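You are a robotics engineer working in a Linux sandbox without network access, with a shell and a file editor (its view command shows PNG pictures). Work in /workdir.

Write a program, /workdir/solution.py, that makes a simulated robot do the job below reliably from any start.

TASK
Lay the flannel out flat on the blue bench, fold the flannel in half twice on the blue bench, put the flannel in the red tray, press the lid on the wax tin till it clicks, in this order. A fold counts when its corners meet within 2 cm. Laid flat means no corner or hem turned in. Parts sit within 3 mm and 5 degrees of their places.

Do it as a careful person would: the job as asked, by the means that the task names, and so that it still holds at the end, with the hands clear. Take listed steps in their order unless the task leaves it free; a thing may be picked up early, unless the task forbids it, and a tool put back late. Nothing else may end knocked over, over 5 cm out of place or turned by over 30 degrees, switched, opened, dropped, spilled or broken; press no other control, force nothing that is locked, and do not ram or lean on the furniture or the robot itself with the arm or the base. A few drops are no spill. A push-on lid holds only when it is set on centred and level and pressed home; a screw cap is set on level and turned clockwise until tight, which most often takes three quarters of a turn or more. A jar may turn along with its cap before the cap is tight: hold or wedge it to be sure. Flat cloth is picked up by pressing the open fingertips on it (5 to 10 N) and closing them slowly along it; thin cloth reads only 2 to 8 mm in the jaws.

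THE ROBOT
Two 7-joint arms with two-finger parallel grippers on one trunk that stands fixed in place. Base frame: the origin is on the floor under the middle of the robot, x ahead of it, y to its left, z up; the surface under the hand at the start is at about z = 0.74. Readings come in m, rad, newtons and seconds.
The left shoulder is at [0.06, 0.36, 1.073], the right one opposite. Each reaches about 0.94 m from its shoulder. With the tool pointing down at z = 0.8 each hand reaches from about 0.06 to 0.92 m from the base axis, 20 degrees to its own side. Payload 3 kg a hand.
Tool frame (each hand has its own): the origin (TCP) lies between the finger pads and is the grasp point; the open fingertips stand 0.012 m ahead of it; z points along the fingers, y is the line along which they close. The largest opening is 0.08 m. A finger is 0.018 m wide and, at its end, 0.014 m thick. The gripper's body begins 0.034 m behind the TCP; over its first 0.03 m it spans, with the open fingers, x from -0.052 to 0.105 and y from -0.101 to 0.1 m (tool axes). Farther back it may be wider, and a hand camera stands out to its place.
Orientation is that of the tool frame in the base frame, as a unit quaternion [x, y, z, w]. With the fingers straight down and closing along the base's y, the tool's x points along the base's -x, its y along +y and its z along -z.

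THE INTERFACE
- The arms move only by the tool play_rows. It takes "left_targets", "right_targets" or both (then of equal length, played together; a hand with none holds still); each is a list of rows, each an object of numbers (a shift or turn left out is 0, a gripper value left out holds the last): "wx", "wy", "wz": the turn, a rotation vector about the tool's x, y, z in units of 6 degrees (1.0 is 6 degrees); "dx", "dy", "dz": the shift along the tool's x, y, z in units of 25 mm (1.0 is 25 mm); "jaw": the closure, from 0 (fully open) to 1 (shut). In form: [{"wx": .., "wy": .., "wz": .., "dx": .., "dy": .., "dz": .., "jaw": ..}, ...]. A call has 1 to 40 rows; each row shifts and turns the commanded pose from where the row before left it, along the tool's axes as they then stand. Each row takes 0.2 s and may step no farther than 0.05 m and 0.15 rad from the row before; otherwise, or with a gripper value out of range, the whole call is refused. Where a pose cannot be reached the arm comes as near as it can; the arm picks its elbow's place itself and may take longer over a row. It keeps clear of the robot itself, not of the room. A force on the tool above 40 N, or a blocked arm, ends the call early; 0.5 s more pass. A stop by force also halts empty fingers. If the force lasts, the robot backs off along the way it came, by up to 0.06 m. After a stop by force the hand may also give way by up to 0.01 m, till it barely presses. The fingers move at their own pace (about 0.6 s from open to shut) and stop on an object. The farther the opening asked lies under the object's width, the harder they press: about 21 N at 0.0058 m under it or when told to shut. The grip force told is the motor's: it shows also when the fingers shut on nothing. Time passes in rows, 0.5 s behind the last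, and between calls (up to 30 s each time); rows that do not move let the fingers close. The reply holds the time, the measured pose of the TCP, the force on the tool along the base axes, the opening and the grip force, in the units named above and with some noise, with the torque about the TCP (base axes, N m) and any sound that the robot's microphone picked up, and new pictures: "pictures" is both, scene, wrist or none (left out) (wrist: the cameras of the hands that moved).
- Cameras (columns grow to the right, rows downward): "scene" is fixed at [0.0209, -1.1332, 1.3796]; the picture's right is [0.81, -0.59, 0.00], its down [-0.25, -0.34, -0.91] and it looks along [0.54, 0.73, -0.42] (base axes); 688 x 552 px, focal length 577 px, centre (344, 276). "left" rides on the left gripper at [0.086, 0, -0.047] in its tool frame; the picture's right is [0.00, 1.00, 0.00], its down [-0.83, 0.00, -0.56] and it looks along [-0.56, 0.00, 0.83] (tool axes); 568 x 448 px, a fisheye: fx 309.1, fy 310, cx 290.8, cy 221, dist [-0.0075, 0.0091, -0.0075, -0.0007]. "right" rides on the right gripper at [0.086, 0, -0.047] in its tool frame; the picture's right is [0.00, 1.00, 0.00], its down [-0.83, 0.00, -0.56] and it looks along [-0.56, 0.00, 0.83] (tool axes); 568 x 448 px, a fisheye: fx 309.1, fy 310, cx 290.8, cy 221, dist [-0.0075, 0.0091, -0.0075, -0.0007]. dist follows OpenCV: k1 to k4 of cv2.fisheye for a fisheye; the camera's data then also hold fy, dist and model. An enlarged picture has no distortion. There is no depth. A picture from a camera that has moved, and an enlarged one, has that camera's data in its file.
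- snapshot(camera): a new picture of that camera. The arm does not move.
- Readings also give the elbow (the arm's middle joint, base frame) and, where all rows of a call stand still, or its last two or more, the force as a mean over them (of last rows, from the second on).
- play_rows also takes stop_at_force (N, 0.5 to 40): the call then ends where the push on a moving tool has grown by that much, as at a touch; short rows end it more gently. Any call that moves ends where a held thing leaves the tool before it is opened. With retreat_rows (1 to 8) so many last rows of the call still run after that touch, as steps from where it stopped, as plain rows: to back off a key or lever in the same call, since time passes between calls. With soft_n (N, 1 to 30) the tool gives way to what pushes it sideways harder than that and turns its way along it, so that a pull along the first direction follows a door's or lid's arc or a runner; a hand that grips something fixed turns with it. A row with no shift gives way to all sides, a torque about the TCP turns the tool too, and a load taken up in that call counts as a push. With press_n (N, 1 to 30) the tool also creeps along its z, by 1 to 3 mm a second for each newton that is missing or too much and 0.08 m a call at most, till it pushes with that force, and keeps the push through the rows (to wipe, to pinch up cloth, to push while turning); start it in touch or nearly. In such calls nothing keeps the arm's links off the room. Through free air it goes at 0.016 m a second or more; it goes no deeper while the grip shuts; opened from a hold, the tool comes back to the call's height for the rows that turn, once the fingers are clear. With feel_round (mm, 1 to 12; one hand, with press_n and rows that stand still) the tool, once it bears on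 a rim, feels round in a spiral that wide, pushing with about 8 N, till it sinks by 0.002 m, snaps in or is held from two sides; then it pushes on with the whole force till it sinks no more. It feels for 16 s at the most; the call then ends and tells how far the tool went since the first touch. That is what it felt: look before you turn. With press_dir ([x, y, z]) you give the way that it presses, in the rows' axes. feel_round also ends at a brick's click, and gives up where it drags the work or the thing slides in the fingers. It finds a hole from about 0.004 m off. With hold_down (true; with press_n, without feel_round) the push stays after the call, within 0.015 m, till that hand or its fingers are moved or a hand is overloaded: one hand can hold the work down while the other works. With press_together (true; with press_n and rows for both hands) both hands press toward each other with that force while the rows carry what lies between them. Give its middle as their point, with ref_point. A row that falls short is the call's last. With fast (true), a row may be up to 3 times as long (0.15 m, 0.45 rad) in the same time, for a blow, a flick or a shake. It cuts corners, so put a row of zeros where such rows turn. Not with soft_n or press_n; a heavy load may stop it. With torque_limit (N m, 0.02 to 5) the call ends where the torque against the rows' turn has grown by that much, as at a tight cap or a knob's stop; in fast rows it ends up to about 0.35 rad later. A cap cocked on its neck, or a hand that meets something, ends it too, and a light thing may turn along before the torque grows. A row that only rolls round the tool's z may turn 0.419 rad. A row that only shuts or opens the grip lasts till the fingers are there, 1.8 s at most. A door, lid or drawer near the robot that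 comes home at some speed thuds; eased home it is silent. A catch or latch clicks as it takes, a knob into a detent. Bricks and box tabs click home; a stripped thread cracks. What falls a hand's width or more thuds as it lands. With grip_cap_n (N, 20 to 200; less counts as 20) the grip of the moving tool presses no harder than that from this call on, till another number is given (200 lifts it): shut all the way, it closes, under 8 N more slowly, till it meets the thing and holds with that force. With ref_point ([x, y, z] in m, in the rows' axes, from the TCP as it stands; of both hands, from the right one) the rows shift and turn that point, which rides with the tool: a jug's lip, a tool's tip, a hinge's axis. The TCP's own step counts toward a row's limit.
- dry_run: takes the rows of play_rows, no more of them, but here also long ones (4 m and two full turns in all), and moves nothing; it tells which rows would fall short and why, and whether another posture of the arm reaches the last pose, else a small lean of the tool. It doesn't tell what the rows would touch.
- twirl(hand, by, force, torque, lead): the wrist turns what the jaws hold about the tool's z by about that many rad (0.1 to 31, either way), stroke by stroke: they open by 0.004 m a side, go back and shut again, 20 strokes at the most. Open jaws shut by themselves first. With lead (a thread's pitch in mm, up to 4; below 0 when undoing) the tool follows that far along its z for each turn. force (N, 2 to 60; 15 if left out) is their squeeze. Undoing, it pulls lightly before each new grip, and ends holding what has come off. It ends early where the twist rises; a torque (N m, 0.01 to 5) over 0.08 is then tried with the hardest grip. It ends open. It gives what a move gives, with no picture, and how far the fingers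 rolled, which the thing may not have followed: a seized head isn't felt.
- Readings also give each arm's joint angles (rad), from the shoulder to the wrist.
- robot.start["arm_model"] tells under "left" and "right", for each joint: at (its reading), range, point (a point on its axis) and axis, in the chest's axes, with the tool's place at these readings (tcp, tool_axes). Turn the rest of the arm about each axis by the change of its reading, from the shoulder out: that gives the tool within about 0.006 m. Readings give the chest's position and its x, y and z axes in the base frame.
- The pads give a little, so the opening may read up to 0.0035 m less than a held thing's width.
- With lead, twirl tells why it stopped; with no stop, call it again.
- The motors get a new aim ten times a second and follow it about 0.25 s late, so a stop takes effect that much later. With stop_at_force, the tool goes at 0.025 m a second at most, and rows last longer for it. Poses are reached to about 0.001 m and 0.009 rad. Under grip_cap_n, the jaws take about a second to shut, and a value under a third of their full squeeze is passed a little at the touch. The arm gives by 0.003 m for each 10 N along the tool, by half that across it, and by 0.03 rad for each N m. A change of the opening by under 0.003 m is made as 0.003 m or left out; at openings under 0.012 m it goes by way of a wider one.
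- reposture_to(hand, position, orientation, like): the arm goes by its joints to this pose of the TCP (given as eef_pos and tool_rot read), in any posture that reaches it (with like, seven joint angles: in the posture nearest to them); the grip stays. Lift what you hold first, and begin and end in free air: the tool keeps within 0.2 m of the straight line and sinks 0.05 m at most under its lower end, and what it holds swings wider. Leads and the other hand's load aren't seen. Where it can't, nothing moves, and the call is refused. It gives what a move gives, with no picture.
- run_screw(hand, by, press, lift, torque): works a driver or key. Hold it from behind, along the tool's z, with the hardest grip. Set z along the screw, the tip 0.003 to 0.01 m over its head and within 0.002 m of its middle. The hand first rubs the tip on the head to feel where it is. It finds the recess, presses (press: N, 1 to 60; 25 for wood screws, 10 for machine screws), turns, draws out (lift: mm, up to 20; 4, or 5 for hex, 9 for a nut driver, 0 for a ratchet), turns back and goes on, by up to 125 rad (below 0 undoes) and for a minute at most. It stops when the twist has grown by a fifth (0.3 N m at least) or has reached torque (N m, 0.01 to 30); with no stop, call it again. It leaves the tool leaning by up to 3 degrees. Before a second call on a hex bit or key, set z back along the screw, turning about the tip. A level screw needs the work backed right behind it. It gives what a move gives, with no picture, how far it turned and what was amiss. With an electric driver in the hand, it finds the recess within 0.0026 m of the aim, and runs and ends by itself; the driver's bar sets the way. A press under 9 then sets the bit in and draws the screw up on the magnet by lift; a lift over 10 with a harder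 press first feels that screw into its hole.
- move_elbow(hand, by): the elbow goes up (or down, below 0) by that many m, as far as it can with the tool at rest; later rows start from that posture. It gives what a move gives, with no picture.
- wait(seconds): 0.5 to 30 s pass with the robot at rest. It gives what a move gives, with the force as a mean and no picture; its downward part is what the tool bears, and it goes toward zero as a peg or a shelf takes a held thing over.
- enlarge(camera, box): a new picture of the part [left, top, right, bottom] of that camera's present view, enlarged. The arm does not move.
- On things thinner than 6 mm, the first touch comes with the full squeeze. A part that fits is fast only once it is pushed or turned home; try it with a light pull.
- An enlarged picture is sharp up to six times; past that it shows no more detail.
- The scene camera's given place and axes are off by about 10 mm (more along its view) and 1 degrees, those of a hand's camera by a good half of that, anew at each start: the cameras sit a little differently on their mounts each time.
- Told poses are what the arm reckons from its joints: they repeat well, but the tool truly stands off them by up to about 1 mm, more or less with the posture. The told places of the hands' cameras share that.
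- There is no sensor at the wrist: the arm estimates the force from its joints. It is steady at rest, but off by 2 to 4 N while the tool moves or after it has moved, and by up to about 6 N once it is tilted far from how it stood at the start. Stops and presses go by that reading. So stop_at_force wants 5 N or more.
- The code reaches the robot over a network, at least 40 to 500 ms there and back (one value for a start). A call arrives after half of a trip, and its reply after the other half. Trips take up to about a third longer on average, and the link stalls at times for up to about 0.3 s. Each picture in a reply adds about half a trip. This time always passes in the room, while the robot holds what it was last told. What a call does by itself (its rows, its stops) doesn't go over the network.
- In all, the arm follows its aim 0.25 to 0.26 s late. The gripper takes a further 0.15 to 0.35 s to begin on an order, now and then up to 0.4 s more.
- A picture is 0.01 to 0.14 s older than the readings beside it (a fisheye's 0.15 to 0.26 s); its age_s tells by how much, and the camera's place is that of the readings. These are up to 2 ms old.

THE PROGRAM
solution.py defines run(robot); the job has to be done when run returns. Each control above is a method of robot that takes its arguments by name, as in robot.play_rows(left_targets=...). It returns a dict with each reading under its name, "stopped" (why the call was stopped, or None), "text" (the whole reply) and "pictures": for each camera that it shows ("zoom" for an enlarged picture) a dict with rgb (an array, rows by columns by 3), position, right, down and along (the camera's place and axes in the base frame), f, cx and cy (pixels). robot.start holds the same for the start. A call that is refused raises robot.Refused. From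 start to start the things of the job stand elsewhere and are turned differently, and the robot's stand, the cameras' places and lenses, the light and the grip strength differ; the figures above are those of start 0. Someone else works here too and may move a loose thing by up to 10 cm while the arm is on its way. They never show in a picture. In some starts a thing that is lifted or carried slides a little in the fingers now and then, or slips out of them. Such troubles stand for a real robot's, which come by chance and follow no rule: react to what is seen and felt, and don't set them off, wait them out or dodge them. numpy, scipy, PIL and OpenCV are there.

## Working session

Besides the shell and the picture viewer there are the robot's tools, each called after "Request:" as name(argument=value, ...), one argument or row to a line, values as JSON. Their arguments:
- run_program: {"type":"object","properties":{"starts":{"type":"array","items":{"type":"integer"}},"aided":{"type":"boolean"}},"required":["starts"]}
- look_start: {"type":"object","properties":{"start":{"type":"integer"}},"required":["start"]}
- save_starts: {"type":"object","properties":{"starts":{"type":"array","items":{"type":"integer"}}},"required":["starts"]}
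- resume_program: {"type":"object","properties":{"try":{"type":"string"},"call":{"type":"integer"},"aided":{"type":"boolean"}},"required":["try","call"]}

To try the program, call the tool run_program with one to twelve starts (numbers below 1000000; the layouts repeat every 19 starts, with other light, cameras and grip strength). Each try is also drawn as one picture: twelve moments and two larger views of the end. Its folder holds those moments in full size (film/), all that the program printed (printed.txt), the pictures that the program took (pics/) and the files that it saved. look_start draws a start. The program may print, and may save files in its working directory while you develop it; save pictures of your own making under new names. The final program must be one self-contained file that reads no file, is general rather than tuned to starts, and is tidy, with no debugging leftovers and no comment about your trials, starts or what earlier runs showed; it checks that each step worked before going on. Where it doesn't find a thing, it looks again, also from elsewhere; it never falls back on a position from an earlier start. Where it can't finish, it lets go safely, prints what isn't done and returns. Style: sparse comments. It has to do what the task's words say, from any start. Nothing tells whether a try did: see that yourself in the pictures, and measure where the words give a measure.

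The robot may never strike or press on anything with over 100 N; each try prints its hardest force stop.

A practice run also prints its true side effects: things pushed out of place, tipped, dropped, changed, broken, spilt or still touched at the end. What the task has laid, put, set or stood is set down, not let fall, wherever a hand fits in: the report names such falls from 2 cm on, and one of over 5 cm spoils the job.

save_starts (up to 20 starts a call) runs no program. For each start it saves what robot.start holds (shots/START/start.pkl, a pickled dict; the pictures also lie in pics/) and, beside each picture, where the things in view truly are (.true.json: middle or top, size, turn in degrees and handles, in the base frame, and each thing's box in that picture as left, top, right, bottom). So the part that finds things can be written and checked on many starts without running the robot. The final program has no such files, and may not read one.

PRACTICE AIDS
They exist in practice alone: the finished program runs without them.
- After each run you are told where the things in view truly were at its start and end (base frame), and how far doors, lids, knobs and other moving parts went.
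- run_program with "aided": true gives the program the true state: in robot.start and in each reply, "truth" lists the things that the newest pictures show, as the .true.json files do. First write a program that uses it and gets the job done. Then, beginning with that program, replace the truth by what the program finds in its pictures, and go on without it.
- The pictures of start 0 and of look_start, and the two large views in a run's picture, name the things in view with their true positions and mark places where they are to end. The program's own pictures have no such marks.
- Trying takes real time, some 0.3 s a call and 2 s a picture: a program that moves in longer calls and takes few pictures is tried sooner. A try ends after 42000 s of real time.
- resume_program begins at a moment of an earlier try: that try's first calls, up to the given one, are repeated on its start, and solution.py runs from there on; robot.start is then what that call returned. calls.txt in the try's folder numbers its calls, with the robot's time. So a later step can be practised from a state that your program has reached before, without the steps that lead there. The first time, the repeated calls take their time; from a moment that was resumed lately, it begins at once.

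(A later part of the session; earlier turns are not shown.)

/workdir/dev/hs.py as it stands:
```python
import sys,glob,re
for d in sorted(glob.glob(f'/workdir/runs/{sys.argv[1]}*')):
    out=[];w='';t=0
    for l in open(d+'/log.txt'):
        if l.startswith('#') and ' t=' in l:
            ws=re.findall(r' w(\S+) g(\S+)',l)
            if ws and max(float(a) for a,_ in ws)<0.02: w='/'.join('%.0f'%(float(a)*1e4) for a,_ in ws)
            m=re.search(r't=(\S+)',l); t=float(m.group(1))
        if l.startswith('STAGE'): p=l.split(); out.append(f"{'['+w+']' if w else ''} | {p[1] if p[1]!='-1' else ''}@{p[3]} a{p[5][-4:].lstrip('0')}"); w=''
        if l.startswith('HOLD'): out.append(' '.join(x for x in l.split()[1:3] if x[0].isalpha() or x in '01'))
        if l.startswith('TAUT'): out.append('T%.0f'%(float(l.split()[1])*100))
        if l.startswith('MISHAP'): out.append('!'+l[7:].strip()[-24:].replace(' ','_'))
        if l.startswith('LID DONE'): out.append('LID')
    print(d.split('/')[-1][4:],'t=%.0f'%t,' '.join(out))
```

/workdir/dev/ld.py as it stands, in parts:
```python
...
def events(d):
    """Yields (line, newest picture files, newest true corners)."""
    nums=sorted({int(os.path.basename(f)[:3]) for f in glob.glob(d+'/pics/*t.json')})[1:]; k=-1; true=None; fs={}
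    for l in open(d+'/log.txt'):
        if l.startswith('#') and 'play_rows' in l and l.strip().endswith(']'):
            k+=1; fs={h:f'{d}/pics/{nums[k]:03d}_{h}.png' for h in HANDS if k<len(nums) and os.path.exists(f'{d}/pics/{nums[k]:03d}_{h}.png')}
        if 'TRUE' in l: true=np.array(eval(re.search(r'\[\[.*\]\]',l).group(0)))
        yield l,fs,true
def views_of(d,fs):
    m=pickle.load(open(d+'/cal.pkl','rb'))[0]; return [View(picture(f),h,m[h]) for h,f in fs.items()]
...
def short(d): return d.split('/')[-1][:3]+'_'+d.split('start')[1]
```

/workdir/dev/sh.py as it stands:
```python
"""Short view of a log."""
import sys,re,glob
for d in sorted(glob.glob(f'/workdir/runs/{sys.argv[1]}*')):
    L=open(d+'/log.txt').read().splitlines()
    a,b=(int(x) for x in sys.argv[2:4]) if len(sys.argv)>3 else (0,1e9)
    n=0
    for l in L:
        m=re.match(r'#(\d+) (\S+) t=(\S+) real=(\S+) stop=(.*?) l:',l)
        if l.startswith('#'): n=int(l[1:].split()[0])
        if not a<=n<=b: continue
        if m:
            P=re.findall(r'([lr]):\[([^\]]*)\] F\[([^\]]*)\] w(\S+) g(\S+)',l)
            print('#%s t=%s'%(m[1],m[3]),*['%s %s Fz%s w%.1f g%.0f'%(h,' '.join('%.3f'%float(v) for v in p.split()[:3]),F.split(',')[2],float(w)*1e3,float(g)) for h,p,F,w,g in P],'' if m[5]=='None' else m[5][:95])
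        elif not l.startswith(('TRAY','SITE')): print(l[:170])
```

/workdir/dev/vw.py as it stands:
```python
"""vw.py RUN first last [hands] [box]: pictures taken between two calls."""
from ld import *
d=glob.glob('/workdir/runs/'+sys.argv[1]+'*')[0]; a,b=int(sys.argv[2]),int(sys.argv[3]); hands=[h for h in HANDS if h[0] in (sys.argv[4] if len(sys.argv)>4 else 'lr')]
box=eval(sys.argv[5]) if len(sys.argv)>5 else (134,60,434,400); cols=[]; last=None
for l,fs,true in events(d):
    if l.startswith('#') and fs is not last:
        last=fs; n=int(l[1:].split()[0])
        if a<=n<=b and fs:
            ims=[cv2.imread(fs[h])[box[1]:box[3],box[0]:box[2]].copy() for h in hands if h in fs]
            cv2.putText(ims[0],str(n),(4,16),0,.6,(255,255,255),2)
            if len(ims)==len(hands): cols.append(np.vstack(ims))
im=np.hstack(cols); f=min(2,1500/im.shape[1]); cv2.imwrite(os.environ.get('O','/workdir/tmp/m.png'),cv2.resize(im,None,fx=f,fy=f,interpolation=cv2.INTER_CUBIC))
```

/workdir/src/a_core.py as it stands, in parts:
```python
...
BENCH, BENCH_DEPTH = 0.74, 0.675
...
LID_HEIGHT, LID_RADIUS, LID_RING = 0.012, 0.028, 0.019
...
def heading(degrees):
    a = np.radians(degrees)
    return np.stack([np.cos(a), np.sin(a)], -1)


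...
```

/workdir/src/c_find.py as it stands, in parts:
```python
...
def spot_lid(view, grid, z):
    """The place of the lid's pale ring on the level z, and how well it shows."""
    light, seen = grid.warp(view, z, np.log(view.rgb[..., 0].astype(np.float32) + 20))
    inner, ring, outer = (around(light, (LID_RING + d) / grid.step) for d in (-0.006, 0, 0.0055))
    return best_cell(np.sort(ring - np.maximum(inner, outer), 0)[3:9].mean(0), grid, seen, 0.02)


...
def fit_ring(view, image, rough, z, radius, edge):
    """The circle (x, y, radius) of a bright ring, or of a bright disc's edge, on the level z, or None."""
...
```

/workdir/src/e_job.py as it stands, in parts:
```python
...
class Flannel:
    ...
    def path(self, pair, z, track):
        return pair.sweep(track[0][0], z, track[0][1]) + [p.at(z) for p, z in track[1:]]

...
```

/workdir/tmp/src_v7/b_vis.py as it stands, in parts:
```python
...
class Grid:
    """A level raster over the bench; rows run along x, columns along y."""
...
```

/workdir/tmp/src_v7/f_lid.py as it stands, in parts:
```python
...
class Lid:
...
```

Request:
run_program(
  starts=[76,78,79,80,82,85,88,89,90,92,93,94],
  aided=true,
)

```text
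start 76: the program ran to its end; ended at 863 s after 443 calls; force stops 0; side effects: none; picture: runs/046_start76/film.png
truly, at the start (base frame, m): flannel middle [0.463, -0.04, 0.761], its own corners [[0.476, -0.032, 0.741], [0.558, -0.106, 0.741], [0.484, -0.158, 0.741], [0.381, 0.052, 0.742]], 31% lying open; blue bench top [0.598, -0.15, 0.74], turned -90.0 degrees; red tray top [0.45, 0.28, 0.744], turned -90.0 degrees; wax tin middle [0.358, -0.33, 0.753], turned -133.0 degrees; wax tin lid middle [0.617, -0.331, 0.746], turned -179.0 degrees; red tray middle [0.45, 0.28, 0.755], turned -90.0 degrees
truly, at the end (base frame, m): flannel middle [0.433, 0.274, 0.748], its own corners [[0.356, 0.196, 0.755], [0.358, 0.194, 0.745], [0.353, 0.193, 0.746], [0.353, 0.201, 0.748]], 26% lying open; blue bench top [0.598, -0.15, 0.74], turned -90.0 degrees; red tray top [0.45, 0.28, 0.744], turned -90.0 degrees; wax tin middle [0.358, -0.33, 0.753], turned -133.0 degrees; wax tin lid middle [0.527, -0.29, 0.746], turned -177.0 degrees; red tray middle [0.45, 0.28, 0.755], turned -90.0 degrees
Stopped: the lid has slipped. Not done: pressing the lid on.

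start 78: the program ran to its end; ended at 593 s after 274 calls; force stops 5, the hardest at 40 N; side effects: none; picture: runs/046_start78/film.png
truly, at the start (base frame, m): flannel middle [0.48, -0.119, 0.761], its own corners [[0.504, -0.107, 0.741], [0.604, -0.145, 0.741], [0.503, -0.225, 0.741], [0.367, -0.09, 0.741]], 30% lying open; blue bench top [0.648, -0.2, 0.74], turned -90.0 degrees; red tray top [0.5, 0.23, 0.744], turned -90.0 degrees; wax tin middle [0.388, -0.311, 0.753], turned 172.0 degrees; wax tin lid middle [0.512, -0.31, 0.746], turned -14.0 degrees; red tray middle [0.5, 0.23, 0.755], turned -90.0 degrees
truly, at the end (base frame, m): flannel middle [0.437, -0.081, 0.746], its own corners [[0.365, -0.231, 0.741], [0.381, 0.071, 0.741], [0.365, 0.058, 0.749], [0.357, -0.2, 0.757]], 42% lying open; blue bench top [0.648, -0.2, 0.74], turned -90.0 degrees; red tray top [0.5, 0.23, 0.744], turned -90.0 degrees; wax tin middle [0.388, -0.311, 0.753], turned 172.0 degrees; wax tin lid middle [0.512, -0.31, 0.746], turned -14.0 degrees; red tray middle [0.5, 0.23, 0.755], turned -90.0 degrees
Stopped: out of practice time. Not done: laying the flannel flat, the first fold, the second fold, putting it in the tray, pressing the lid on.

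start 79: the program ran to its end; ended at 721 s after 318 calls; force stops 0; side effects: none; picture: runs/046_start79/film.png
truly, at the start (base frame, m): flannel middle [0.6, -0.114, 0.759], its own corners [[0.605, -0.126, 0.743], [0.656, -0.209, 0.741], [0.565, -0.215, 0.741], [0.559, -0.031, 0.741]], 27% lying open; blue bench top [0.748, -0.25, 0.74], turned -90.0 degrees; red tray top [0.6, 0.18, 0.744], turned -90.0 degrees; wax tin middle [0.599, -0.466, 0.753], turned -139.0 degrees; wax tin lid middle [0.77, -0.459, 0.746], turned 63.0 degrees; red tray middle [0.6, 0.18, 0.755], turned -90.0 degrees
truly, at the end (base frame, m): flannel middle [0.579, 0.171, 0.747], its own corners [[0.5, 0.088, 0.749], [0.499, 0.091, 0.754], [0.503, 0.09, 0.754], [0.504, 0.093, 0.746]], 27% lying open; blue bench top [0.748, -0.25, 0.74], turned -90.0 degrees; red tray top [0.6, 0.181, 0.744], turned -90.0 degrees; wax tin middle [0.6, -0.47, 0.753], turned -139.0 degrees; wax tin lid middle [0.6, -0.47, 0.764], turned 64.0 degrees; red tray middle [0.6, 0.181, 0.755], turned -90.0 degrees
The flannel lies folded in the tray and the lid has clicked home.

start 80: the program ran to its end; ended at 683 s after 314 calls; force stops 4, the hardest at 40 N; side effects: none; picture: runs/046_start80/film.png
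truly, at the start (base frame, m): flannel middle [0.476, -0.074, 0.761], its own corners [[0.494, -0.081, 0.741], [0.528, -0.174, 0.741], [0.436, -0.155, 0.741], [0.43, 0.077, 0.741]], 29% lying open; blue bench top [0.598, -0.2, 0.74], turned -90.0 degrees; red tray top [0.45, 0.23, 0.744], turned -90.0 degrees; wax tin middle [0.423, -0.297, 0.753], turned 60.0 degrees; wax tin lid middle [0.408, -0.439, 0.746], turned 87.0 degrees; red tray middle [0.45, 0.23, 0.755], turned -90.0 degrees
truly, at the end (base frame, m): flannel middle [0.396, -0.026, 0.744], its own corners [[0.312, -0.107, 0.745], [0.33, -0.102, 0.741], [0.316, -0.101, 0.741], [0.315, -0.107, 0.742]], 26% lying open; blue bench top [0.598, -0.2, 0.74], turned -90.0 degrees; red tray top [0.45, 0.23, 0.744], turned -90.0 degrees; wax tin middle [0.423, -0.297, 0.753], turned 60.0 degrees; wax tin lid middle [0.408, -0.439, 0.746], turned 87.0 degrees; red tray middle [0.45, 0.23, 0.755], turned -90.0 degrees
Stopped: out of practice time. Not done: putting it in the tray, pressing the lid on.

start 82: the program ran to its end; ended at 617 s after 257 calls; force stops 0; side effects: none; picture: runs/046_start82/film.png
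truly, at the start (base frame, m): flannel middle [0.628, -0.106, 0.76], its own corners [[0.645, -0.104, 0.741], [0.734, -0.163, 0.741], [0.63, -0.21, 0.741], [0.507, -0.005, 0.741]], 31% lying open; blue bench top [0.698, -0.2, 0.74], turned -90.0 degrees; red tray top [0.55, 0.23, 0.744], turned -90.0 degrees; wax tin middle [0.466, -0.47, 0.753], turned -142.0 degrees; wax tin lid middle [0.48, -0.277, 0.746], turned -146.0 degrees; red tray middle [0.55, 0.23, 0.755], turned -90.0 degrees
truly, at the end (base frame, m): flannel middle [0.634, -0.184, 0.752], its own corners [[0.612, -0.177, 0.742], [0.465, -0.059, 0.744], [0.59, -0.188, 0.741], [0.724, -0.363, 0.741]], 44% lying open; blue bench top [0.698, -0.2, 0.74], turned -90.0 degrees; red tray top [0.55, 0.23, 0.744], turned -90.0 degrees; wax tin middle [0.466, -0.47, 0.753], turned -142.0 degrees; wax tin lid middle [0.478, -0.28, 0.746], turned -141.0 degrees; red tray middle [0.55, 0.23, 0.755], turned -90.0 degrees
Stopped: out of practice time. Not done: laying the flannel flat, the first fold, the second fold, putting it in the tray, pressing the lid on.

start 85: the program ran to its end; ended at 645 s after 270 calls; force stops 0; side effects: none; picture: runs/046_start85/film.png
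truly, at the start (base frame, m): flannel middle [0.549, -0.141, 0.76], its own corners [[0.562, -0.15, 0.741], [0.617, -0.228, 0.741], [0.508, -0.247, 0.741], [0.524, -0.048, 0.741]], 26% lying open; blue bench top [0.698, -0.2, 0.74], turned -90.0 degrees; red tray top [0.55, 0.23, 0.744], turned -90.0 degrees; wax tin middle [0.66, -0.537, 0.753], turned -9.0 degrees; wax tin lid middle [0.49, -0.338, 0.746], turned 177.0 degrees; red tray middle [0.55, 0.23, 0.755], turned -90.0 degrees
truly, at the end (base frame, m): flannel middle [0.587, -0.114, 0.743], its own corners [[0.424, -0.271, 0.741], [0.438, 0.064, 0.741], [0.764, 0.035, 0.741], [0.719, -0.294, 0.741]], 94% lying open; blue bench top [0.698, -0.2, 0.74], turned -90.0 degrees; red tray top [0.55, 0.23, 0.744], turned -90.0 degrees; wax tin middle [0.66, -0.537, 0.753], turned -9.0 degrees; wax tin lid middle [0.49, -0.338, 0.746], turned 177.0 degrees; red tray middle [0.55, 0.23, 0.755], turned -90.0 degrees
Stopped: out of practice time. Not done: laying the flannel flat, the first fold, the second fold, putting it in the tray, pressing the lid on.

start 88: the program ran to its end; ended at 503 s after 248 calls; force stops 0; side effects: none; picture: runs/046_start88/film.png
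truly, at the start (base frame, m): flannel middle [0.57, -0.075, 0.76], its own corners [[0.592, -0.073, 0.742], [0.617, -0.178, 0.741], [0.541, -0.155, 0.741], [0.524, 0.058, 0.741]], 30% lying open; blue bench top [0.698, -0.2, 0.74], turned -90.0 degrees; red tray top [0.55, 0.23, 0.744], turned -90.0 degrees; wax tin middle [0.427, -0.401, 0.753], turned 91.0 degrees; wax tin lid middle [0.706, -0.279, 0.746], turned 51.0 degrees; red tray middle [0.55, 0.23, 0.755], turned -90.0 degrees
truly, at the end (base frame, m): flannel middle [0.531, 0.222, 0.748], its own corners [[0.448, 0.144, 0.75], [0.453, 0.142, 0.748], [0.456, 0.143, 0.746], [0.454, 0.145, 0.752]], 27% lying open; blue bench top [0.698, -0.2, 0.74], turned -90.0 degrees; red tray top [0.55, 0.23, 0.744], turned -90.0 degrees; wax tin middle [0.428, -0.403, 0.753], turned 91.0 degrees; wax tin lid middle [0.428, -0.403, 0.764], turned 54.0 degrees; red tray middle [0.55, 0.23, 0.755], turned -90.0 degrees
The flannel lies folded in the tray and the lid has clicked home.

start 89: the program ran to its end; ended at 594 s after 280 calls; force stops 0; side effects: none; picture: runs/046_start89/film.png
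truly, at the start (base frame, m): flannel middle [0.578, -0.205, 0.761], its own corners [[0.602, -0.215, 0.741], [0.683, -0.254, 0.741], [0.61, -0.3, 0.741], [0.438, -0.132, 0.741]], 33% lying open; blue bench top [0.748, -0.3, 0.74], turned -90.0 degrees; red tray top [0.6, 0.13, 0.744], turned -90.0 degrees; wax tin middle [0.632, -0.435, 0.753], turned 69.0 degrees; wax tin lid middle [0.747, -0.594, 0.746], turned -99.0 degrees; red tray middle [0.6, 0.13, 0.755], turned -90.0 degrees
truly, at the end (base frame, m): flannel middle [0.654, -0.171, 0.746], its own corners [[0.49, -0.315, 0.753], [0.69, -0.312, 0.744], [0.705, -0.023, 0.746], [0.571, -0.037, 0.756]], 63% lying open; blue bench top [0.748, -0.3, 0.74], turned -90.0 degrees; red tray top [0.6, 0.13, 0.744], turned -90.0 degrees; wax tin middle [0.632, -0.435, 0.753], turned 69.0 degrees; wax tin lid middle [0.747, -0.594, 0.746], turned -99.0 degrees; red tray middle [0.6, 0.13, 0.755], turned -90.0 degrees
Stopped: out of practice time. Not done: laying the flannel flat, the first fold, the second fold, putting it in the tray, pressing the lid on.

start 90: the program ran to its end; ended at 656 s after 322 calls; force stops 0; side effects: none; picture: runs/046_start90/film.png
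truly, at the start (base frame, m): flannel middle [0.582, -0.121, 0.758], its own corners [[0.61, -0.129, 0.741], [0.657, -0.208, 0.744], [0.556, -0.22, 0.741], [0.519, -0.07, 0.741]], 24% lying open; blue bench top [0.748, -0.25, 0.74], turned -90.0 degrees; red tray top [0.6, 0.18, 0.744], turned -90.0 degrees; wax tin middle [0.615, -0.327, 0.753], turned 140.0 degrees; wax tin lid middle [0.532, -0.468, 0.746], turned 126.0 degrees; red tray middle [0.6, 0.18, 0.755], turned -90.0 degrees
truly, at the end (base frame, m): flannel middle [0.527, -0.119, 0.746], its own corners [[0.464, -0.266, 0.746], [0.453, 0.021, 0.747], [0.454, 0.024, 0.741], [0.464, -0.266, 0.745]], 42% lying open; blue bench top [0.748, -0.25, 0.74], turned -90.0 degrees; red tray top [0.6, 0.18, 0.744], turned -90.0 degrees; wax tin middle [0.614, -0.327, 0.753], turned 139.0 degrees; wax tin lid middle [0.532, -0.468, 0.746], turned 126.0 degrees; red tray middle [0.6, 0.18, 0.755], turned -90.0 degrees
Stopped: out of practice time. Not done: laying the flannel flat, the first fold, the second fold, putting it in the tray, pressing the lid on.

start 92: the program ran to its end; ended at 323 s after 156 calls; force stops 0; side effects: none; picture: runs/046_start92/film.png
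truly, at the start (base frame, m): flannel middle [0.469, -0.176, 0.761], its own corners [[0.48, -0.16, 0.741], [0.59, -0.204, 0.741], [0.498, -0.27, 0.741], [0.3, -0.119, 0.741]], 33% lying open; blue bench top [0.648, -0.25, 0.74], turned -90.0 degrees; red tray top [0.5, 0.18, 0.744], turned -90.0 degrees; wax tin middle [0.443, -0.4, 0.753], turned 161.0 degrees; wax tin lid middle [0.553, -0.379, 0.746], turned -55.0 degrees; red tray middle [0.5, 0.18, 0.755], turned -90.0 degrees
truly, at the end (base frame, m): flannel middle [0.483, 0.173, 0.748], its own corners [[0.404, 0.093, 0.756], [0.402, 0.098, 0.755], [0.402, 0.092, 0.747], [0.407, 0.092, 0.745]], 26% lying open; blue bench top [0.648, -0.25, 0.74], turned -90.0 degrees; red tray top [0.5, 0.18, 0.744], turned -90.0 degrees; wax tin middle [0.446, -0.399, 0.753], turned 163.0 degrees; wax tin lid middle [0.446, -0.399, 0.764], turned -55.0 degrees; red tray middle [0.5, 0.18, 0.755], turned -90.0 degrees
The flannel lies folded in the tray and the lid has clicked home.

start 93: the program ran to its end; ended at 670 s after 297 calls; force stops 0; side effects: none; picture: runs/046_start93/film.png
truly, at the start (base frame, m): flannel middle [0.447, -0.098, 0.76], its own corners [[0.473, -0.087, 0.741], [0.549, -0.155, 0.741], [0.458, -0.193, 0.741], [0.312, -0.019, 0.741]], 34% lying open; blue bench top [0.598, -0.15, 0.74], turned -90.0 degrees; red tray top [0.45, 0.28, 0.744], turned -90.0 degrees; wax tin middle [0.416, -0.295, 0.753], turned 72.0 degrees; wax tin lid middle [0.515, -0.375, 0.746], turned -102.0 degrees; red tray middle [0.45, 0.28, 0.755], turned -90.0 degrees
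truly, at the end (base frame, m): flannel middle [0.419, -0.052, 0.747], its own corners [[0.352, -0.194, 0.741], [0.342, 0.079, 0.747], [0.358, 0.098, 0.741], [0.361, -0.2, 0.75]], 42% lying open; blue bench top [0.598, -0.15, 0.74], turned -90.0 degrees; red tray top [0.45, 0.28, 0.744], turned -90.0 degrees; wax tin middle [0.416, -0.295, 0.753], turned 72.0 degrees; wax tin lid middle [0.515, -0.375, 0.746], turned -102.0 degrees; red tray middle [0.45, 0.28, 0.755], turned -90.0 degrees
Stopped: out of practice time. Not done: laying the flannel flat, the first fold, the second fold, putting it in the tray, pressing the lid on.

start 94: the program ran to its end; ended at 717 s after 310 calls; force stops 3, the hardest at 40 N; side effects: none; picture: runs/046_start94/film.png
truly, at the start (base frame, m): flannel middle [0.443, -0.053, 0.758], its own corners [[0.453, -0.06, 0.741], [0.526, -0.131, 0.741], [0.448, -0.165, 0.741], [0.34, 0.054, 0.741]], 33% lying open; blue bench top [0.597, -0.15, 0.74], turned -90.0 degrees; red tray top [0.45, 0.28, 0.744], turned -90.0 degrees; wax tin middle [0.374, -0.206, 0.753], turned 161.0 degrees; wax tin lid middle [0.389, -0.34, 0.746], turned 64.0 degrees; red tray middle [0.45, 0.28, 0.755], turned -90.0 degrees
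truly, at the end (base frame, m): flannel middle [0.401, -0.002, 0.744], its own corners [[0.336, -0.085, 0.741], [0.321, -0.082, 0.741], [0.321, -0.085, 0.742], [0.325, -0.084, 0.75]], 26% lying open; blue bench top [0.597, -0.15, 0.74], turned -90.0 degrees; red tray top [0.45, 0.28, 0.744], turned -90.0 degrees; wax tin middle [0.695, -0.223, 0.753], turned 176.0 degrees; wax tin lid middle [0.389, -0.34, 0.746], turned 64.0 degrees; red tray middle [0.45, 0.28, 0.755], turned -90.0 degrees
Stopped: out of practice time. Not done: putting it in the tray, pressing the lid on.
```

```bash
cd /workdir; python3 dev/hs.py 046 | sed 's/!the_flannel_has_moved/!mv/g; s/!a_pinch_has_missed/!ms/g; s/!and_has_lost_the_flannel/!lost/g; s/!_layer_has_stayed_behind/!lay/g' | tr -s ' '
```

```text
start76 t=863 | @5 a.29 rim !an_arm_fell_short [27/42] | @24 a.34 rim T25 [57/133] | @41 a.33 whole T25 [129/125] | @62 a.39 rim !ms [23/0] | @77 a.37 rim !ms [19/0] | @90 a.36 rim !ms [49/0] | @104 a.36 rim T22 [42/23] | @123 a.25 shake right | @136 a.28 rim T32 [49/23] | @154 a.46 rim T28 [19/23] | @173 a.78 hem !ms [0/19] | @186 a.77 hem T22 [122/133] | @208 a.97 wipe [0/0] | @219 a.90 hem T24 [133/122] | 0@240 a1.01 fold 0 [27/27] | 1@260 a.51 fold 1 [30/46] | 2@288 a.25 stow [46/57] | 3@308 a.26 !the_lid_has_slipped !e_grip_on_the_lid_is_off !the_lid_has_slipped !the_lid_has_slipped !the_lid_has_slipped !the_lid_has_slipped !the_lid_has_slipped !the_lid_has_slipped
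start78 t=593 | @5 a.26 rim T15 [40/34] | @22 a.31 rim T30 [25/21] | @39 a.41 rim T44 [17/27] | @58 a.40 hem T19 [127/125] | @78 a.97 wipe [0/0] | @89 a.91 whole T25 [133/123] | @112 a1.01 whole T25 [135/131] | @135 a.99 hem T24 [129/127] | @158 a1.01 whole T25 [133/131] | @178 a1.01 whole again T25 [135/133] | @200 a1.01 hem T24 [129/131] | 0@230 a1.02 fold 0 [27/25] | 1@250 a.51 fold 1 !lay [30/23] | @273 a.42
start79 t=721 | @4 a.25 rim T28 [44/25] | @20 a.34 rim T27 [23/29] | @37 a.50 rim T38 [25/30] | @55 a.46 rim T30 [25/25] | @72 a.71 hem T17 [123/135] | @93 a.88 hem T23 [133/125] | @113 a.99 hem T22 [125/133] | @134 a.97 wipe [0/0] | @144 a.89 hem T24 [133/125] | @165 a.99 whole T25 [122/129] | @186 a.94 wipe [0/0] | @196 a.91 whole T24 [125/131] | 0@217 a.97 fold 0 [27/17] | 1@236 a.51 fold 1 [32/47] | 2@264 a.25 stow [49/61] | 3@284 a.26 !e_grip_on_the_lid_is_off LID
start80 t=683 | @5 a.27 rim !ms [2/40] | @19 a.30 rim T25 [40/19] | @36 a.72 hem T45 [128/128] | @64 a.72 hem T24 [124/128] | @85 a.87 whole T26 [124/126] | 0@109 a1.01 fold 0 [25/19] | 1@130 a.51 fold 1 [34/126] | @160 a.30 rim T16 [48/25] | @177 a.24 rim !ms [76/0] | @190 a.24 rim T33 [21/25] | @206 a.46 hem T19 [126/130] | @226 a.56 hem T22 [132/132] | @246 a.76 whole T25 [132/132] | 0@266 a.99 fold 0 [19/25] | 1@285 a.51 fold 1 [36/44] | 2@313 a.25
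start82 t=617 | @5 a.29 rim T25 [20/25] | @21 a.65 hem T21 [125/130] | 0@46 a.98 fold 0 [20/25] | 1@63 a.49 fold 1 [43/50] | 2@90 a.25 stow [43/123] | @110 a.28 rim T17 [75/25] | @128 a.30 rim T18 [43/25] | @145 a.19 shake left | @159 a.24 rim T24 [27/75] | @176 a.32 hem T25 [127/132] | @196 a.48 hem T17 !an_arm_fell_short [27/25] | @217 a.39 hem !ms [0/27] | @231 a.39 shake left !ms | @241 a.39 shake right | @256 a.43
start85 t=645 | @5 a.25 rim !ms [27/0] | @18 a.27 rim T21 [31/27] | @35 a.31 rim T30 [66/20] | @53 a.31 rim T21 [35/35] | @69 a.32 rim T38 [23/27] | @86 a.27 shake right | @99 a.16 shake right | @113 a.39 shake right | @127 a.33 shake right | @141 a.20 shake right | @154 a.27 rim T23 [23/121] | @171 a.80 hem T17 [129/129] | @194 a.85 hem T18 [133/133] | @216 a.91 hem T21 [133/125] | @237 a.88 hem T22 [137/133] | 0@257 a1.00 fold 0 !ms [0/20] | @269 a.96
start88 t=503 | @5 a.28 rim T27 [19/38] | @22 a.41 rim T22 [29/25] | @38 a.43 rim !ms [21/0] | @52 a.42 rim T31 [32/23] | @71 a.30 rim T20 [50/27] | @87 a.26 rim T32 [34/23] | @103 a.43 rim T23 [25/25] | @119 a.78 whole T25 [130/126] | @140 a.92 whole T24 [134/132] | 0@161 a1.01 fold 0 [25/25] | 1@179 a.51 fold 1 [42/53] | 2@206 a.25 stow [50/55] | 3@227 a.26 LID
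start89 t=594 | @5 a.30 rim T19 [63/28] | @21 a.23 shake right | @37 a.29 rim T34 [59/24] | @54 a.32 rim T21 [32/24] | @71 a.22 rim T34 [32/80] | @88 a.27 hem T20 [129/126] | @108 a.41 rim !ms [0/49] | @122 a.38 shake right | @136 a.24 rim T20 [46/18] | @153 a.29 rim T36 [28/38] | @170 a.23 shake right | @185 a.35 rim T21 [35/24] | @201 a.57 rim T38 [32/32] | @218 a.27 rim !ms [0/32] | @232 a.25 rim T27 [24/24] | @249 a.47 rim !ms [24/0] | @262 a.45 rim T22 [24/24] | @279 a.63
start90 t=656 | @5 a.22 shake left !ms | @16 a.23 rim T18 [68/25] | @33 a.31 rim T28 [54/36] | @48 a.30 rim T26 [54/25] | @69 a.20 shake right | @84 a.32 rim T35 [29/32] | @101 a.57 rim T24 [25/29] | @121 a.75 rim T21 [29/29] | @138 a.68 hem T25 [130/133] | @160 a.95 hem T20 [130/122] | @182 a.96 whole T24 [126/126] | @203 a.97 hem T23 [122/133] | @224 a.99 whole T25 [126/130] | @246 a.99 wipe [0/0] | @256 a.92 whole T25 [126/126] | 0@277 a1.00 fold 0 [22/18] | 1@296 a.50 fold 1 !lay [36/25] | @321 a.40
start92 t=323 | @5 a.30 rim T37 [25/19] | @27 a.60 hem T22 [133/123] | @46 a.94 hem T24 [133/133] | 0@68 a.99 fold 0 [25/25] | 1@87 a.50 fold 1 [34/46] | 2@115 a.25 stow [48/56] | 3@136 a.26 LID
start93 t=670 | @5 a.31 rim T34 [23/59] | @22 a.33 rim T23 [25/41] | @40 a.27 rim T25 [29/29] | @58 a.30 rim T31 [50/43] | @75 a.21 shake right | @90 a.34 rim T19 [38/22] | @109 a.54 rim T36 [20/34] | @126 a.43 shake left | @140 a.35 hem !ms [22/0] | @153 a.34 rim T38 [34/23] | @169 a.57 whole T24 [128/128] | 0@191 a1.01 fold 0 [25/25] | 1@210 a.51 fold 1 !lay [32/23] | @232 a.42 hem T26 [126/124] | 0@253 a1.01 fold 0 [25/25] | 1@274 a.51 fold 1 !lay [40/23] | @296 a.41
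start94 t=717 | @5 a.30 rim T30 [24/35] | @23 a.43 rim T24 [24/63] | @39 a.47 hem T24 [133/133] | @59 a.95 whole T25 [133/133] | @79 a1.02 whole T25 [126/133] | @104 a.85 whole T25 [133/133] | @125 a1.02 whole T26 [123/126] | @155 a.88 whole T25 [133/133] | 0@177 a1.00 fold 0 [24/24] | 1@197 a.50 fold 1 !ms | @211 a.49 whole T26 [129/129] | @232 a.87 whole T25 [133/133] | 0@255 a1.01 fold 0 [24/24] | 1@274 a.51 fold 1 [35/49] | 2@309 a.26
```

```bash
cd /workdir; grep -H "MISHAP" runs/046_start76/log.txt | cut -c1-150 | tail -9; grep -A60 "STAGE 3" runs/046_start76/log.txt | grep -v "^#\|TRUE\|TORQUE\|TRAY" | cut -c1-200 | head -40; cat runs/046_start94/printed.txt | head -5; ls runs/046_start94
```

```text
runs/046_start76/log.txt:MISHAP a pinch has missed
runs/046_start76/log.txt:MISHAP the lid has slipped
runs/046_start76/log.txt:MISHAP the grip on the lid is off
runs/046_start76/log.txt:MISHAP the lid has slipped
runs/046_start76/log.txt:MISHAP the lid has slipped
runs/046_start76/log.txt:MISHAP the lid has slipped
runs/046_start76/log.txt:MISHAP the lid has slipped
runs/046_start76/log.txt:MISHAP the lid has slipped
runs/046_start76/log.txt:MISHAP the lid has slipped
STAGE 3 call 308 area 0.26
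STATE 18 call 308 area 0.26 [(87, 1.2, 0.23, (164, 164)), (104, 2.5, 0.37, (164, 161)), (96, 1.2, 0.24, (159, 165)), (94, 1.5, 0.21, (165, 164))]
RING [ 0.3594 -0.3307  0.0248] 6e-05
RING [ 0.3582 -0.3301  0.0249] 6e-05
FOUND tin [array([ 0.3594, -0.3307]), array([ 0.3582, -0.3301])] [ 0.3588 -0.3304] {'wax tin': [0.358, -0.33, 0.753], 'wax tin lid': [0.617, -0.331, 0.746]}
RING [ 0.6165 -0.33    0.0191] 2e-05
RING [ 0.6186 -0.3316  0.0191] 1e-05
FOUND lid [array([ 0.6165, -0.33  ]), array([ 0.6186, -0.3316])] [ 0.6175 -0.3308] {'wax tin': [0.358, -0.33, 0.753], 'wax tin lid': [0.617, -0.331, 0.746]}
RING [ 0.619  -0.33    0.0192] 2e-05
RING [ 0.6219 -0.331   0.0203] 0.00019
RING [ 0.4239 -0.3292  0.0201] 5e-05
INHAND [-0.005  -0.0002  0.0203] [-0.005   0.0001  0.0201]
RING [ 0.3592 -0.3302  0.0251] 5e-05
INHAND [-0.005  -0.0002  0.0203] None
MISHAP the lid has slipped
RING [ 0.3596 -0.3307  0.0249] 9e-05
RING [ 0.3579 -0.3303  0.025 ] 8e-05
FOUND tin [array([ 0.3596, -0.3307]), array([ 0.3579, -0.3303])] [ 0.3587 -0.3305] {'wax tin': [0.358, -0.33, 0.753], 'wax tin lid': [0.617, -0.33, 0.746]}
RING [ 0.6162 -0.3302  0.0191] 2e-05
RING [ 0.6186 -0.3313  0.0191] 2e-05
FOUND lid [array([ 0.6162, -0.3302]), array([ 0.6186, -0.3313])] [ 0.6174 -0.3308] {'wax tin': [0.358, -0.33, 0.753], 'wax tin lid': [0.617, -0.33, 0.746]}
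RING [ 0.619  -0.3305  0.0192] 4e-05
Stopped: out of practice time. Not done: putting it in the tray, pressing the lid on.
cal.pkl
calls.txt
d01_006.png
d02_024.png
d03_040.png
d04_060.png
d05_080.png
d06_105.png
d07_126.png
d08_156.png
d09_178.png
d10_200.png
d11_212.png
d12_233.png
d13_256.png
d14_275.png
d15_309.png
film
film.png
log.txt
pics
printed.txt
solution.py
```

```bash
cd /workdir; grep -n "INHAND\|MISHAP" runs/046_start76/log.txt | tail -26 | cut -c1-120; python3 dev/sh.py 046_start76 313 326 | grep -v "TRUE\|TORQ" | cut -c1-170; cd dev; python3 vw.py 046_start76 316 324 r "(84,20,484,420)"
```

```text
151:MISHAP a pinch has missed
181:MISHAP a pinch has missed
213:MISHAP a pinch has missed
381:MISHAP a pinch has missed
650:INHAND [-0.005  -0.0002  0.0203] [-0.005   0.0001  0.0201]
654:INHAND [-0.005  -0.0002  0.0203] None
655:MISHAP the lid has slipped
683:MISHAP the grip on the lid is off
719:INHAND [-0.0055 -0.0003  0.0202] [-0.0048 -0.0001  0.02  ]
723:INHAND [-0.0055 -0.0003  0.0202] None
724:MISHAP the lid has slipped
757:INHAND [-0.0028 -0.0002  0.0196] [-0.0036 -0.0003  0.0199]
761:INHAND [-0.0028 -0.0002  0.0196] None
762:MISHAP the lid has slipped
795:INHAND [-0.0024 -0.      0.0196] [-0.002  -0.0002  0.0194]
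799:INHAND [-0.0024 -0.      0.0196] None
800:MISHAP the lid has slipped
833:INHAND [-0.0032 -0.0003  0.0194] [-0.0036 -0.0001  0.0195]
837:INHAND [-0.0032 -0.0003  0.0194] None
838:MISHAP the lid has slipped
871:INHAND [-0.0033 -0.0001  0.0196] [-0.0028 -0.0001  0.0196]
875:INHAND [-0.0033 -0.0001  0.0196] None
876:MISHAP the lid has slipped
909:INHAND [-0.002  -0.      0.0194] [-0.0015 -0.0001  0.0193]
913:INHAND [-0.002  -0.      0.0194] None
914:MISHAP the lid has slipped
#313 t=602.9 l 0.420 0.300 1.000 Fz 0.1 w80.2 g0 r 0.622 -0.338 0.843 Fz -0.7 w79.4 g0 
RING [ 0.6186 -0.3316  0.0191] 1e-05
FOUND lid [array([ 0.6165, -0.33  ]), array([ 0.6186, -0.3316])] [ 0.6175 -0.3308] {'wax tin': [0.358, -0.33, 0.753], 'wax tin lid': [0.617, -0.331, 0.746]}
#314 t=605.1 l 0.420 0.300 1.000 Fz -0.3 w80.2 g0 r 0.618 -0.331 0.810 Fz 0.1 w79.4 g0 
RING [ 0.619  -0.33    0.0192] 2e-05
#315 t=606.0 l 0.420 0.300 1.000 Fz -0.6 w80.2 g0 r 0.617 -0.331 0.773 Fz -0.3 w79.4 g0 
#316 t=607.3 l 0.420 0.300 1.000 Fz -0.6 w80.2 g0 r 0.618 -0.331 0.754 Fz 0.6 w79.4 g0 
#317 t=609.5 l 0.420 0.300 1.000 Fz -0.6 w80.2 g0 r 0.618 -0.331 0.754 Fz 0.9 w55.1 g25 
#318 t=610.7 l 0.420 0.300 1.000 Fz -0.6 w80.2 g0 r 0.617 -0.331 0.756 Fz -1.0 w55.1 g26 
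RING [ 0.6219 -0.331   0.0203] 0.00019
#319 t=611.6 l 0.421 0.300 1.000 Fz 0.8 w80.2 g0 r 0.618 -0.331 0.799 Fz -1.4 w55.1 g25 
#320 t=613.6 l 0.420 0.300 1.000 Fz 1.1 w80.2 g0 r 0.419 -0.329 0.801 Fz -0.6 w55.1 g25 
RING [ 0.4239 -0.3292  0.0201] 5e-05
INHAND [-0.005  -0.0002  0.0203] [-0.005   0.0001  0.0201]
RING [ 0.3592 -0.3302  0.0251] 5e-05
#321 t=615.0 l 0.420 0.300 1.000 Fz 0.8 w80.2 g0 r 0.359 -0.331 0.791 Fz 0.4 w55.1 g25 
INHAND [-0.005  -0.0002  0.0203] None
MISHAP the lid has slipped
#322 t=615.9 l 0.420 0.300 1.000 Fz 0.5 w80.2 g0 r 0.359 -0.330 0.810 Fz -1.0 w55.1 g25 
#323 t=617.8 l 0.420 0.300 1.000 Fz 0.7 w80.2 g0 r 0.617 -0.332 0.808 Fz 0.2 w55.1 g25 
#324 t=620.5 l 0.420 0.300 1.000 Fz 0.9 w80.2 g0 r 0.618 -0.331 0.755 Fz -0.1 w55.1 g26 
#325 t=621.7 l 0.420 0.300 1.000 Fz 0.8 w80.2 g0 r 0.618 -0.331 0.754 Fz 0.3 w80.2 g0 
#326 t=622.7 l 0.421 0.300 1.000 Fz 1.1 w80.2 g0 r 0.617 -0.331 0.840 Fz 0.1 w80.2 g0 
```

View /workdir/tmp/m.png

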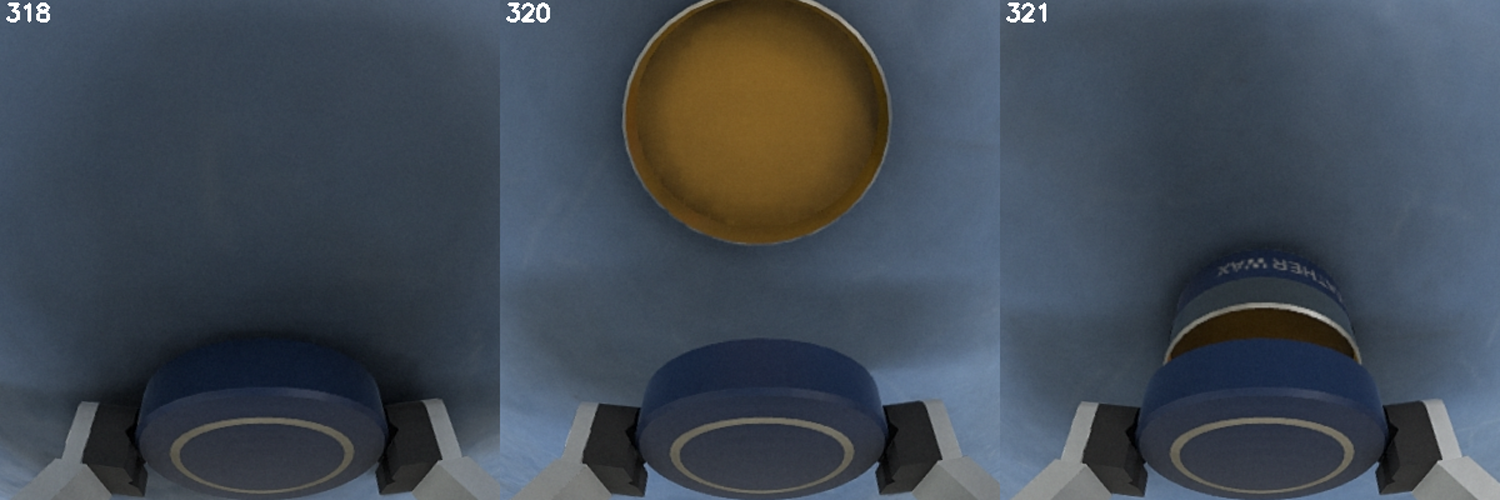

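```bash
cd /workdir/dev; cat > li.py <<'EOF'
from ld import *
for pre in sys.argv[1:]:
  for d in sorted(glob.glob('/workdir/runs/'+pre+'*')):
    if not os.path.exists(d+'/cal.pkl'): continue
    last=None; out=[]
    for l,fs,true in events(d):
        if l.startswith('#') and fs is not last:
            last=fs
            P=re.findall(r'([lr]):\[([^\]]*)\] F\[([^\]]*)\] w(\S+) g(\S+)',l)
            if list(fs)==['right'] and 0.05<float(P[1][3])<0.06:
                v=views_of(d,fs)[0]; tcp=np.array(P[1][1].split(),float); z=tcp[2]-Lid.GRIP+BENCH+LID_HEIGHT
                rough,score=spot_lid(v,Grid(tcp[:2]-.035,tcp[:2]+.035,.001),z)
                c=fit_ring(v,v.rgb[...,0].astype(np.float32),tcp[:2],z,LID_RING,False)
                f=lambda p:'%.1f,%.1f'%tuple(1e3*(p[:2]-tcp[:2])@heading(np.array([tcp[3],tcp[3]+90])).T)
                out.append('%s s%.2f %s fit %s'%(l.split()[0],score,f(rough),None if c is None else f(c)+' r%.1f'%(c[2]*1e3)))
    if out: print(short(d),' | '.join(out[:9]))
EOF
python3 li.py 046 019 025; grep -B12 "grip on the lid is off" ../runs/046_start79/log.txt ../runs/046_start76/log.txt | grep -v "TRUE\|TORQ" | cut -c19-260 | tail -22
```

```text
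046_76 #318 s0.10 4.0,0.0 fit 5.0,-0.2 r20.3 | #320 s0.17 5.0,0.0 fit 5.0,0.1 r20.1 | #321 s0.02 1.0,0.0 fit None | #348 s0.15 6.1,-0.5 fit 5.5,-0.3 r20.2 | #350 s0.22 5.1,-0.3 fit 4.8,-0.1 r20.0 | #351 s0.00 1.2,0.7 fit 7.3,-0.5 r20.3 | #365 s0.29 2.9,-0.7 fit 2.8,-0.2 r19.6 | #367 s0.23 4.1,0.0 fit 3.6,-0.3 r19.9 | #368 s0.01 -0.7,1.2 fit 4.9,-0.4 r20.0
046_79 #294 s0.19 9.0,-1.4 fit None | #308 s0.41 4.0,-1.1 fit 4.4,-1.2 r19.4 | #310 s0.43 5.0,-1.2 fit 4.7,-1.0 r19.4 | #311 s0.45 4.0,-1.1 fit 4.1,-1.1 r19.4
046_88 #237 s0.34 5.4,-0.2 fit 5.5,-0.4 r19.4 | #239 s0.29 5.0,-1.1 fit 4.9,-0.7 r19.3 | #240 s0.33 5.4,-0.1 fit 5.5,-0.3 r19.4
046_92 #146 s0.40 1.2,0.8 fit 1.6,0.9 r18.7 | #148 s0.37 1.2,0.8 fit 1.1,1.1 r18.7 | #149 s0.40 1.2,0.8 fit 1.5,0.8 r18.7
019_1 #161 s0.40 -0.9,0.5 fit -0.8,0.2 r18.9 | #163 s0.41 -0.9,0.5 fit -1.0,0.5 r18.9 | #164 s0.40 -0.9,0.5 fit -1.3,0.2 r18.8
019_11 #192 s0.46 2.1,-0.7 fit 1.8,-0.5 r19.4 | #194 s0.51 2.1,-0.7 fit 2.1,-0.9 r19.4 | #195 s0.48 2.1,-0.7 fit 1.9,-0.7 r19.4
019_12 #132 s0.38 2.6,1.0 fit 2.6,0.7 r19.5 | #134 s0.35 2.6,1.1 fit 2.5,0.8 r19.4 | #135 s0.36 2.6,1.0 fit 2.5,1.0 r19.5
019_14 #196 s0.52 0.4,1.4 fit 0.4,1.3 r19.0 | #198 s0.44 0.4,1.4 fit 0.6,1.5 r19.0 | #199 s0.46 0.4,1.4 fit 0.6,1.3 r19.0
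019_3 #192 s0.33 1.0,1.0 fit 1.3,1.4 r18.8 | #194 s0.37 2.0,0.9 fit 2.2,1.3 r19.0 | #195 s0.37 2.0,0.9 fit 1.9,1.3 r18.8
019_4 #200 s0.41 3.0,0.3 fit 3.0,-0.2 r19.6 | #202 s0.38 3.0,0.3 fit 2.7,-0.1 r19.6 | #203 s0.44 2.0,0.2 fit 2.1,-0.2 r19.5
025_20 #242 s0.40 2.7,0.8 fit 3.0,1.1 r19.3 | #244 s0.41 2.7,0.8 fit 2.6,0.9 r19.2 | #245 s0.42 2.7,0.8 fit 2.8,0.9 r19.2
025_21 #240 s0.37 -2.0,1.0 fit -2.3,0.7 r19.0 | #242 s0.37 -2.0,1.0 fit -2.3,1.1 r19.0 | #243 s0.40 -2.0,1.0 fit -2.3,0.9 r19.1
025_25 #226 s0.45 1.9,1.1 fit 2.3,0.7 r19.2 | #228 s0.51 1.9,1.1 fit 1.8,0.9 r19.2 | #229 s0.51 1.9,1.1 fit 2.1,1.2 r19.3
025_28 #237 s0.33 -0.1,1.4 fit -0.2,1.0 r18.7 | #239 s0.43 -0.8,0.6 fit -0.6,0.9 r18.8 | #240 s0.41 -0.1,1.4 fit -0.2,1.1 r18.9
025_32 #239 s0.40 0.6,0.8 fit 0.7,1.1 r19.3 | #241 s0.42 0.6,0.8 fit 0.5,0.8 r19.2 | #242 s0.43 -0.2,1.4 fit 0.2,1.1 r19.2
025_37 #264 s0.39 4.9,-1.5 fit 4.7,-1.1 r19.9 | #266 s0.40 4.9,-1.5 fit 4.7,-1.0 r19.8 | #267 s0.37 5.0,-0.5 fit 5.0,-0.9 r19.9
9/log.txt-RING [ 0.7711 -0.4615  0.0191] 2e-05
9/log.txt-FOUND lid [array([ 0.769 , -0.4576]), array([ 0.7711, -0.4615])] [ 0.7701 -0.4596] {'wax tin': [0.599, -0.466, 0.753], 'wax tin lid': [0.77, -0.459, 0.746]}
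9/log.txt-#290 play_rows t=666.7 real=6.8 stop=None l:[ 0.4201  0.3008  0.9996 -0.3438  0.    ] F[1.8, -0.8, 0.1] w0.08 g0.0 r:[ 0.7698 -0.4591  0.8096  2.4061  0.0048] F[-1.5, 0.4, 1.4] w0.08 g0.1 [-0.7 -0.7  0.8  2.7  0.6  1.  -0.3] [-0.5  
9/log.txt-RING [ 0.7732 -0.4597  0.0192] 5e-05
9/log.txt-#291 play_rows t=667.8 real=2.4 stop=None l:[ 0.4198  0.301   0.9997 -0.3438  0.    ] F[2.1, -0.5, 0.7] w0.08 g0.0 r:[ 0.7701 -0.459   0.7741  2.4065 -0.1218] F[-0.7, 0.0, 1.2] w0.08 g0.0
9/log.txt-#292 play_rows t=669.4 real=3.4 stop=None l:[ 0.4201  0.3009  0.9996 -0.3438  0.    ] F[2.0, 0.1, 0.4] w0.08 g0.1 r:[ 0.7698 -0.46    0.7525  2.4061  0.0024] F[-0.2, 1.0, 1.5] w0.08 g0.0
9/log.txt-#293 play_rows t=671.3 real=5.2 stop=None l:[ 0.4201  0.3008  0.9996 -0.3438  0.    ] F[2.0, 0.0, 0.4] w0.08 g0.2 r:[ 0.7699 -0.46    0.7527  2.4061  0.0024] F[-0.1, 1.1, 1.5] w0.0549 g30.9
9/log.txt-#294 play_rows t=672.7 real=7.2 stop=None l:[ 0.4202  0.3008  0.9996 -0.3438  0.    ] F[1.8, 0.1, 0.3] w0.08 g0.0 r:[ 0.7706 -0.4593  0.756   2.4061  0.0024] F[-1.9, -0.4, 0.3] w0.0549 g30.6 [-0.7 -0.7  0.8  2.7  0.6  1.  -0.3] [-0.
9/log.txt-RING [ 0.7794 -0.4604  0.0202] 1e-05
9/log.txt:MISHAP the grip on the lid is off

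6/log.txt-#330 play_rows t=638.0 real=12.1 stop=None l:[ 0.4204  0.3002  1.0004 -0.1146  0.1146] F[1.0, 1.0, 0.2] w0.0802 g0.0 r:[  0.6179  -0.3308   0.8422 -42.1981   0.2795] F[0.2, -0.3, -0.5] w0.0802 g0.1 [-0.4 -0.6  0.6  2.7  0.4  0.9 -0.
6/log.txt-RING [ 0.6186 -0.3313  0.0191] 2e-05
6/log.txt-FOUND lid [array([ 0.6162, -0.3302]), array([ 0.6186, -0.3313])] [ 0.6174 -0.3308] {'wax tin': [0.358, -0.33, 0.753], 'wax tin lid': [0.617, -0.33, 0.746]}
6/log.txt-#331 play_rows t=640.4 real=6.7 stop=None l:[ 0.4204  0.3002  1.0004 -0.1146  0.1146] F[1.6, 0.9, 0.2] w0.0802 g0.0 r:[ 0.6177 -0.3313  0.8098 -0.0003 -0.3438] F[1.6, -0.5, -0.1] w0.0802 g0.0 [-0.4 -0.6  0.6  2.7  0.4  0.9 -0.1] [ 1
6/log.txt-RING [ 0.619  -0.3305  0.0192] 4e-05
6/log.txt-#332 play_rows t=641.2 real=3.1 stop=None l:[ 0.4203  0.3002  1.0004 -0.1146  0.1146] F[1.7, 0.8, 0.3] w0.0802 g0.0 r:[ 0.6171 -0.3306  0.7724  0.0001  0.1146] F[1.5, -1.8, 1.2] w0.0802 g0.0
6/log.txt-#333 play_rows t=642.5 real=3.1 stop=None l:[ 0.4204  0.3001  1.0004 -0.1146  0.1146] F[1.7, 0.7, 0.3] w0.0802 g0.0 r:[ 0.6173 -0.331   0.7545 -0.1151  0.1151] F[-0.2, -0.9, -0.1] w0.0802 g0.0
6/log.txt-#334 play_rows t=643.9 real=2.8 stop=None l:[ 0.4204  0.3002  1.0004 -0.1146  0.1146] F[1.8, 0.7, 0.3] w0.0802 g0.1 r:[ 0.6174 -0.3309  0.7547 -0.1151  0.1151] F[-0.1, -0.9, -0.1] w0.0 g19.5
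6/log.txt-#335 play_rows t=645.1 real=3.5 stop=None l:[ 0.4204  0.3002  1.0004 -0.1146  0.1146] F[1.7, 0.7, 0.4] w0.0802 g0.1 r:[ 0.6173 -0.3303  0.7568 -0.1145  0.1145] F[-0.6, -0.9, 0.1] w0.0 g19.9 [-0.4 -0.6  0.6  2.7  0.4  0.9 -0.1] [ 0.9
6/log.txt:MISHAP the grip on the lid is off
```

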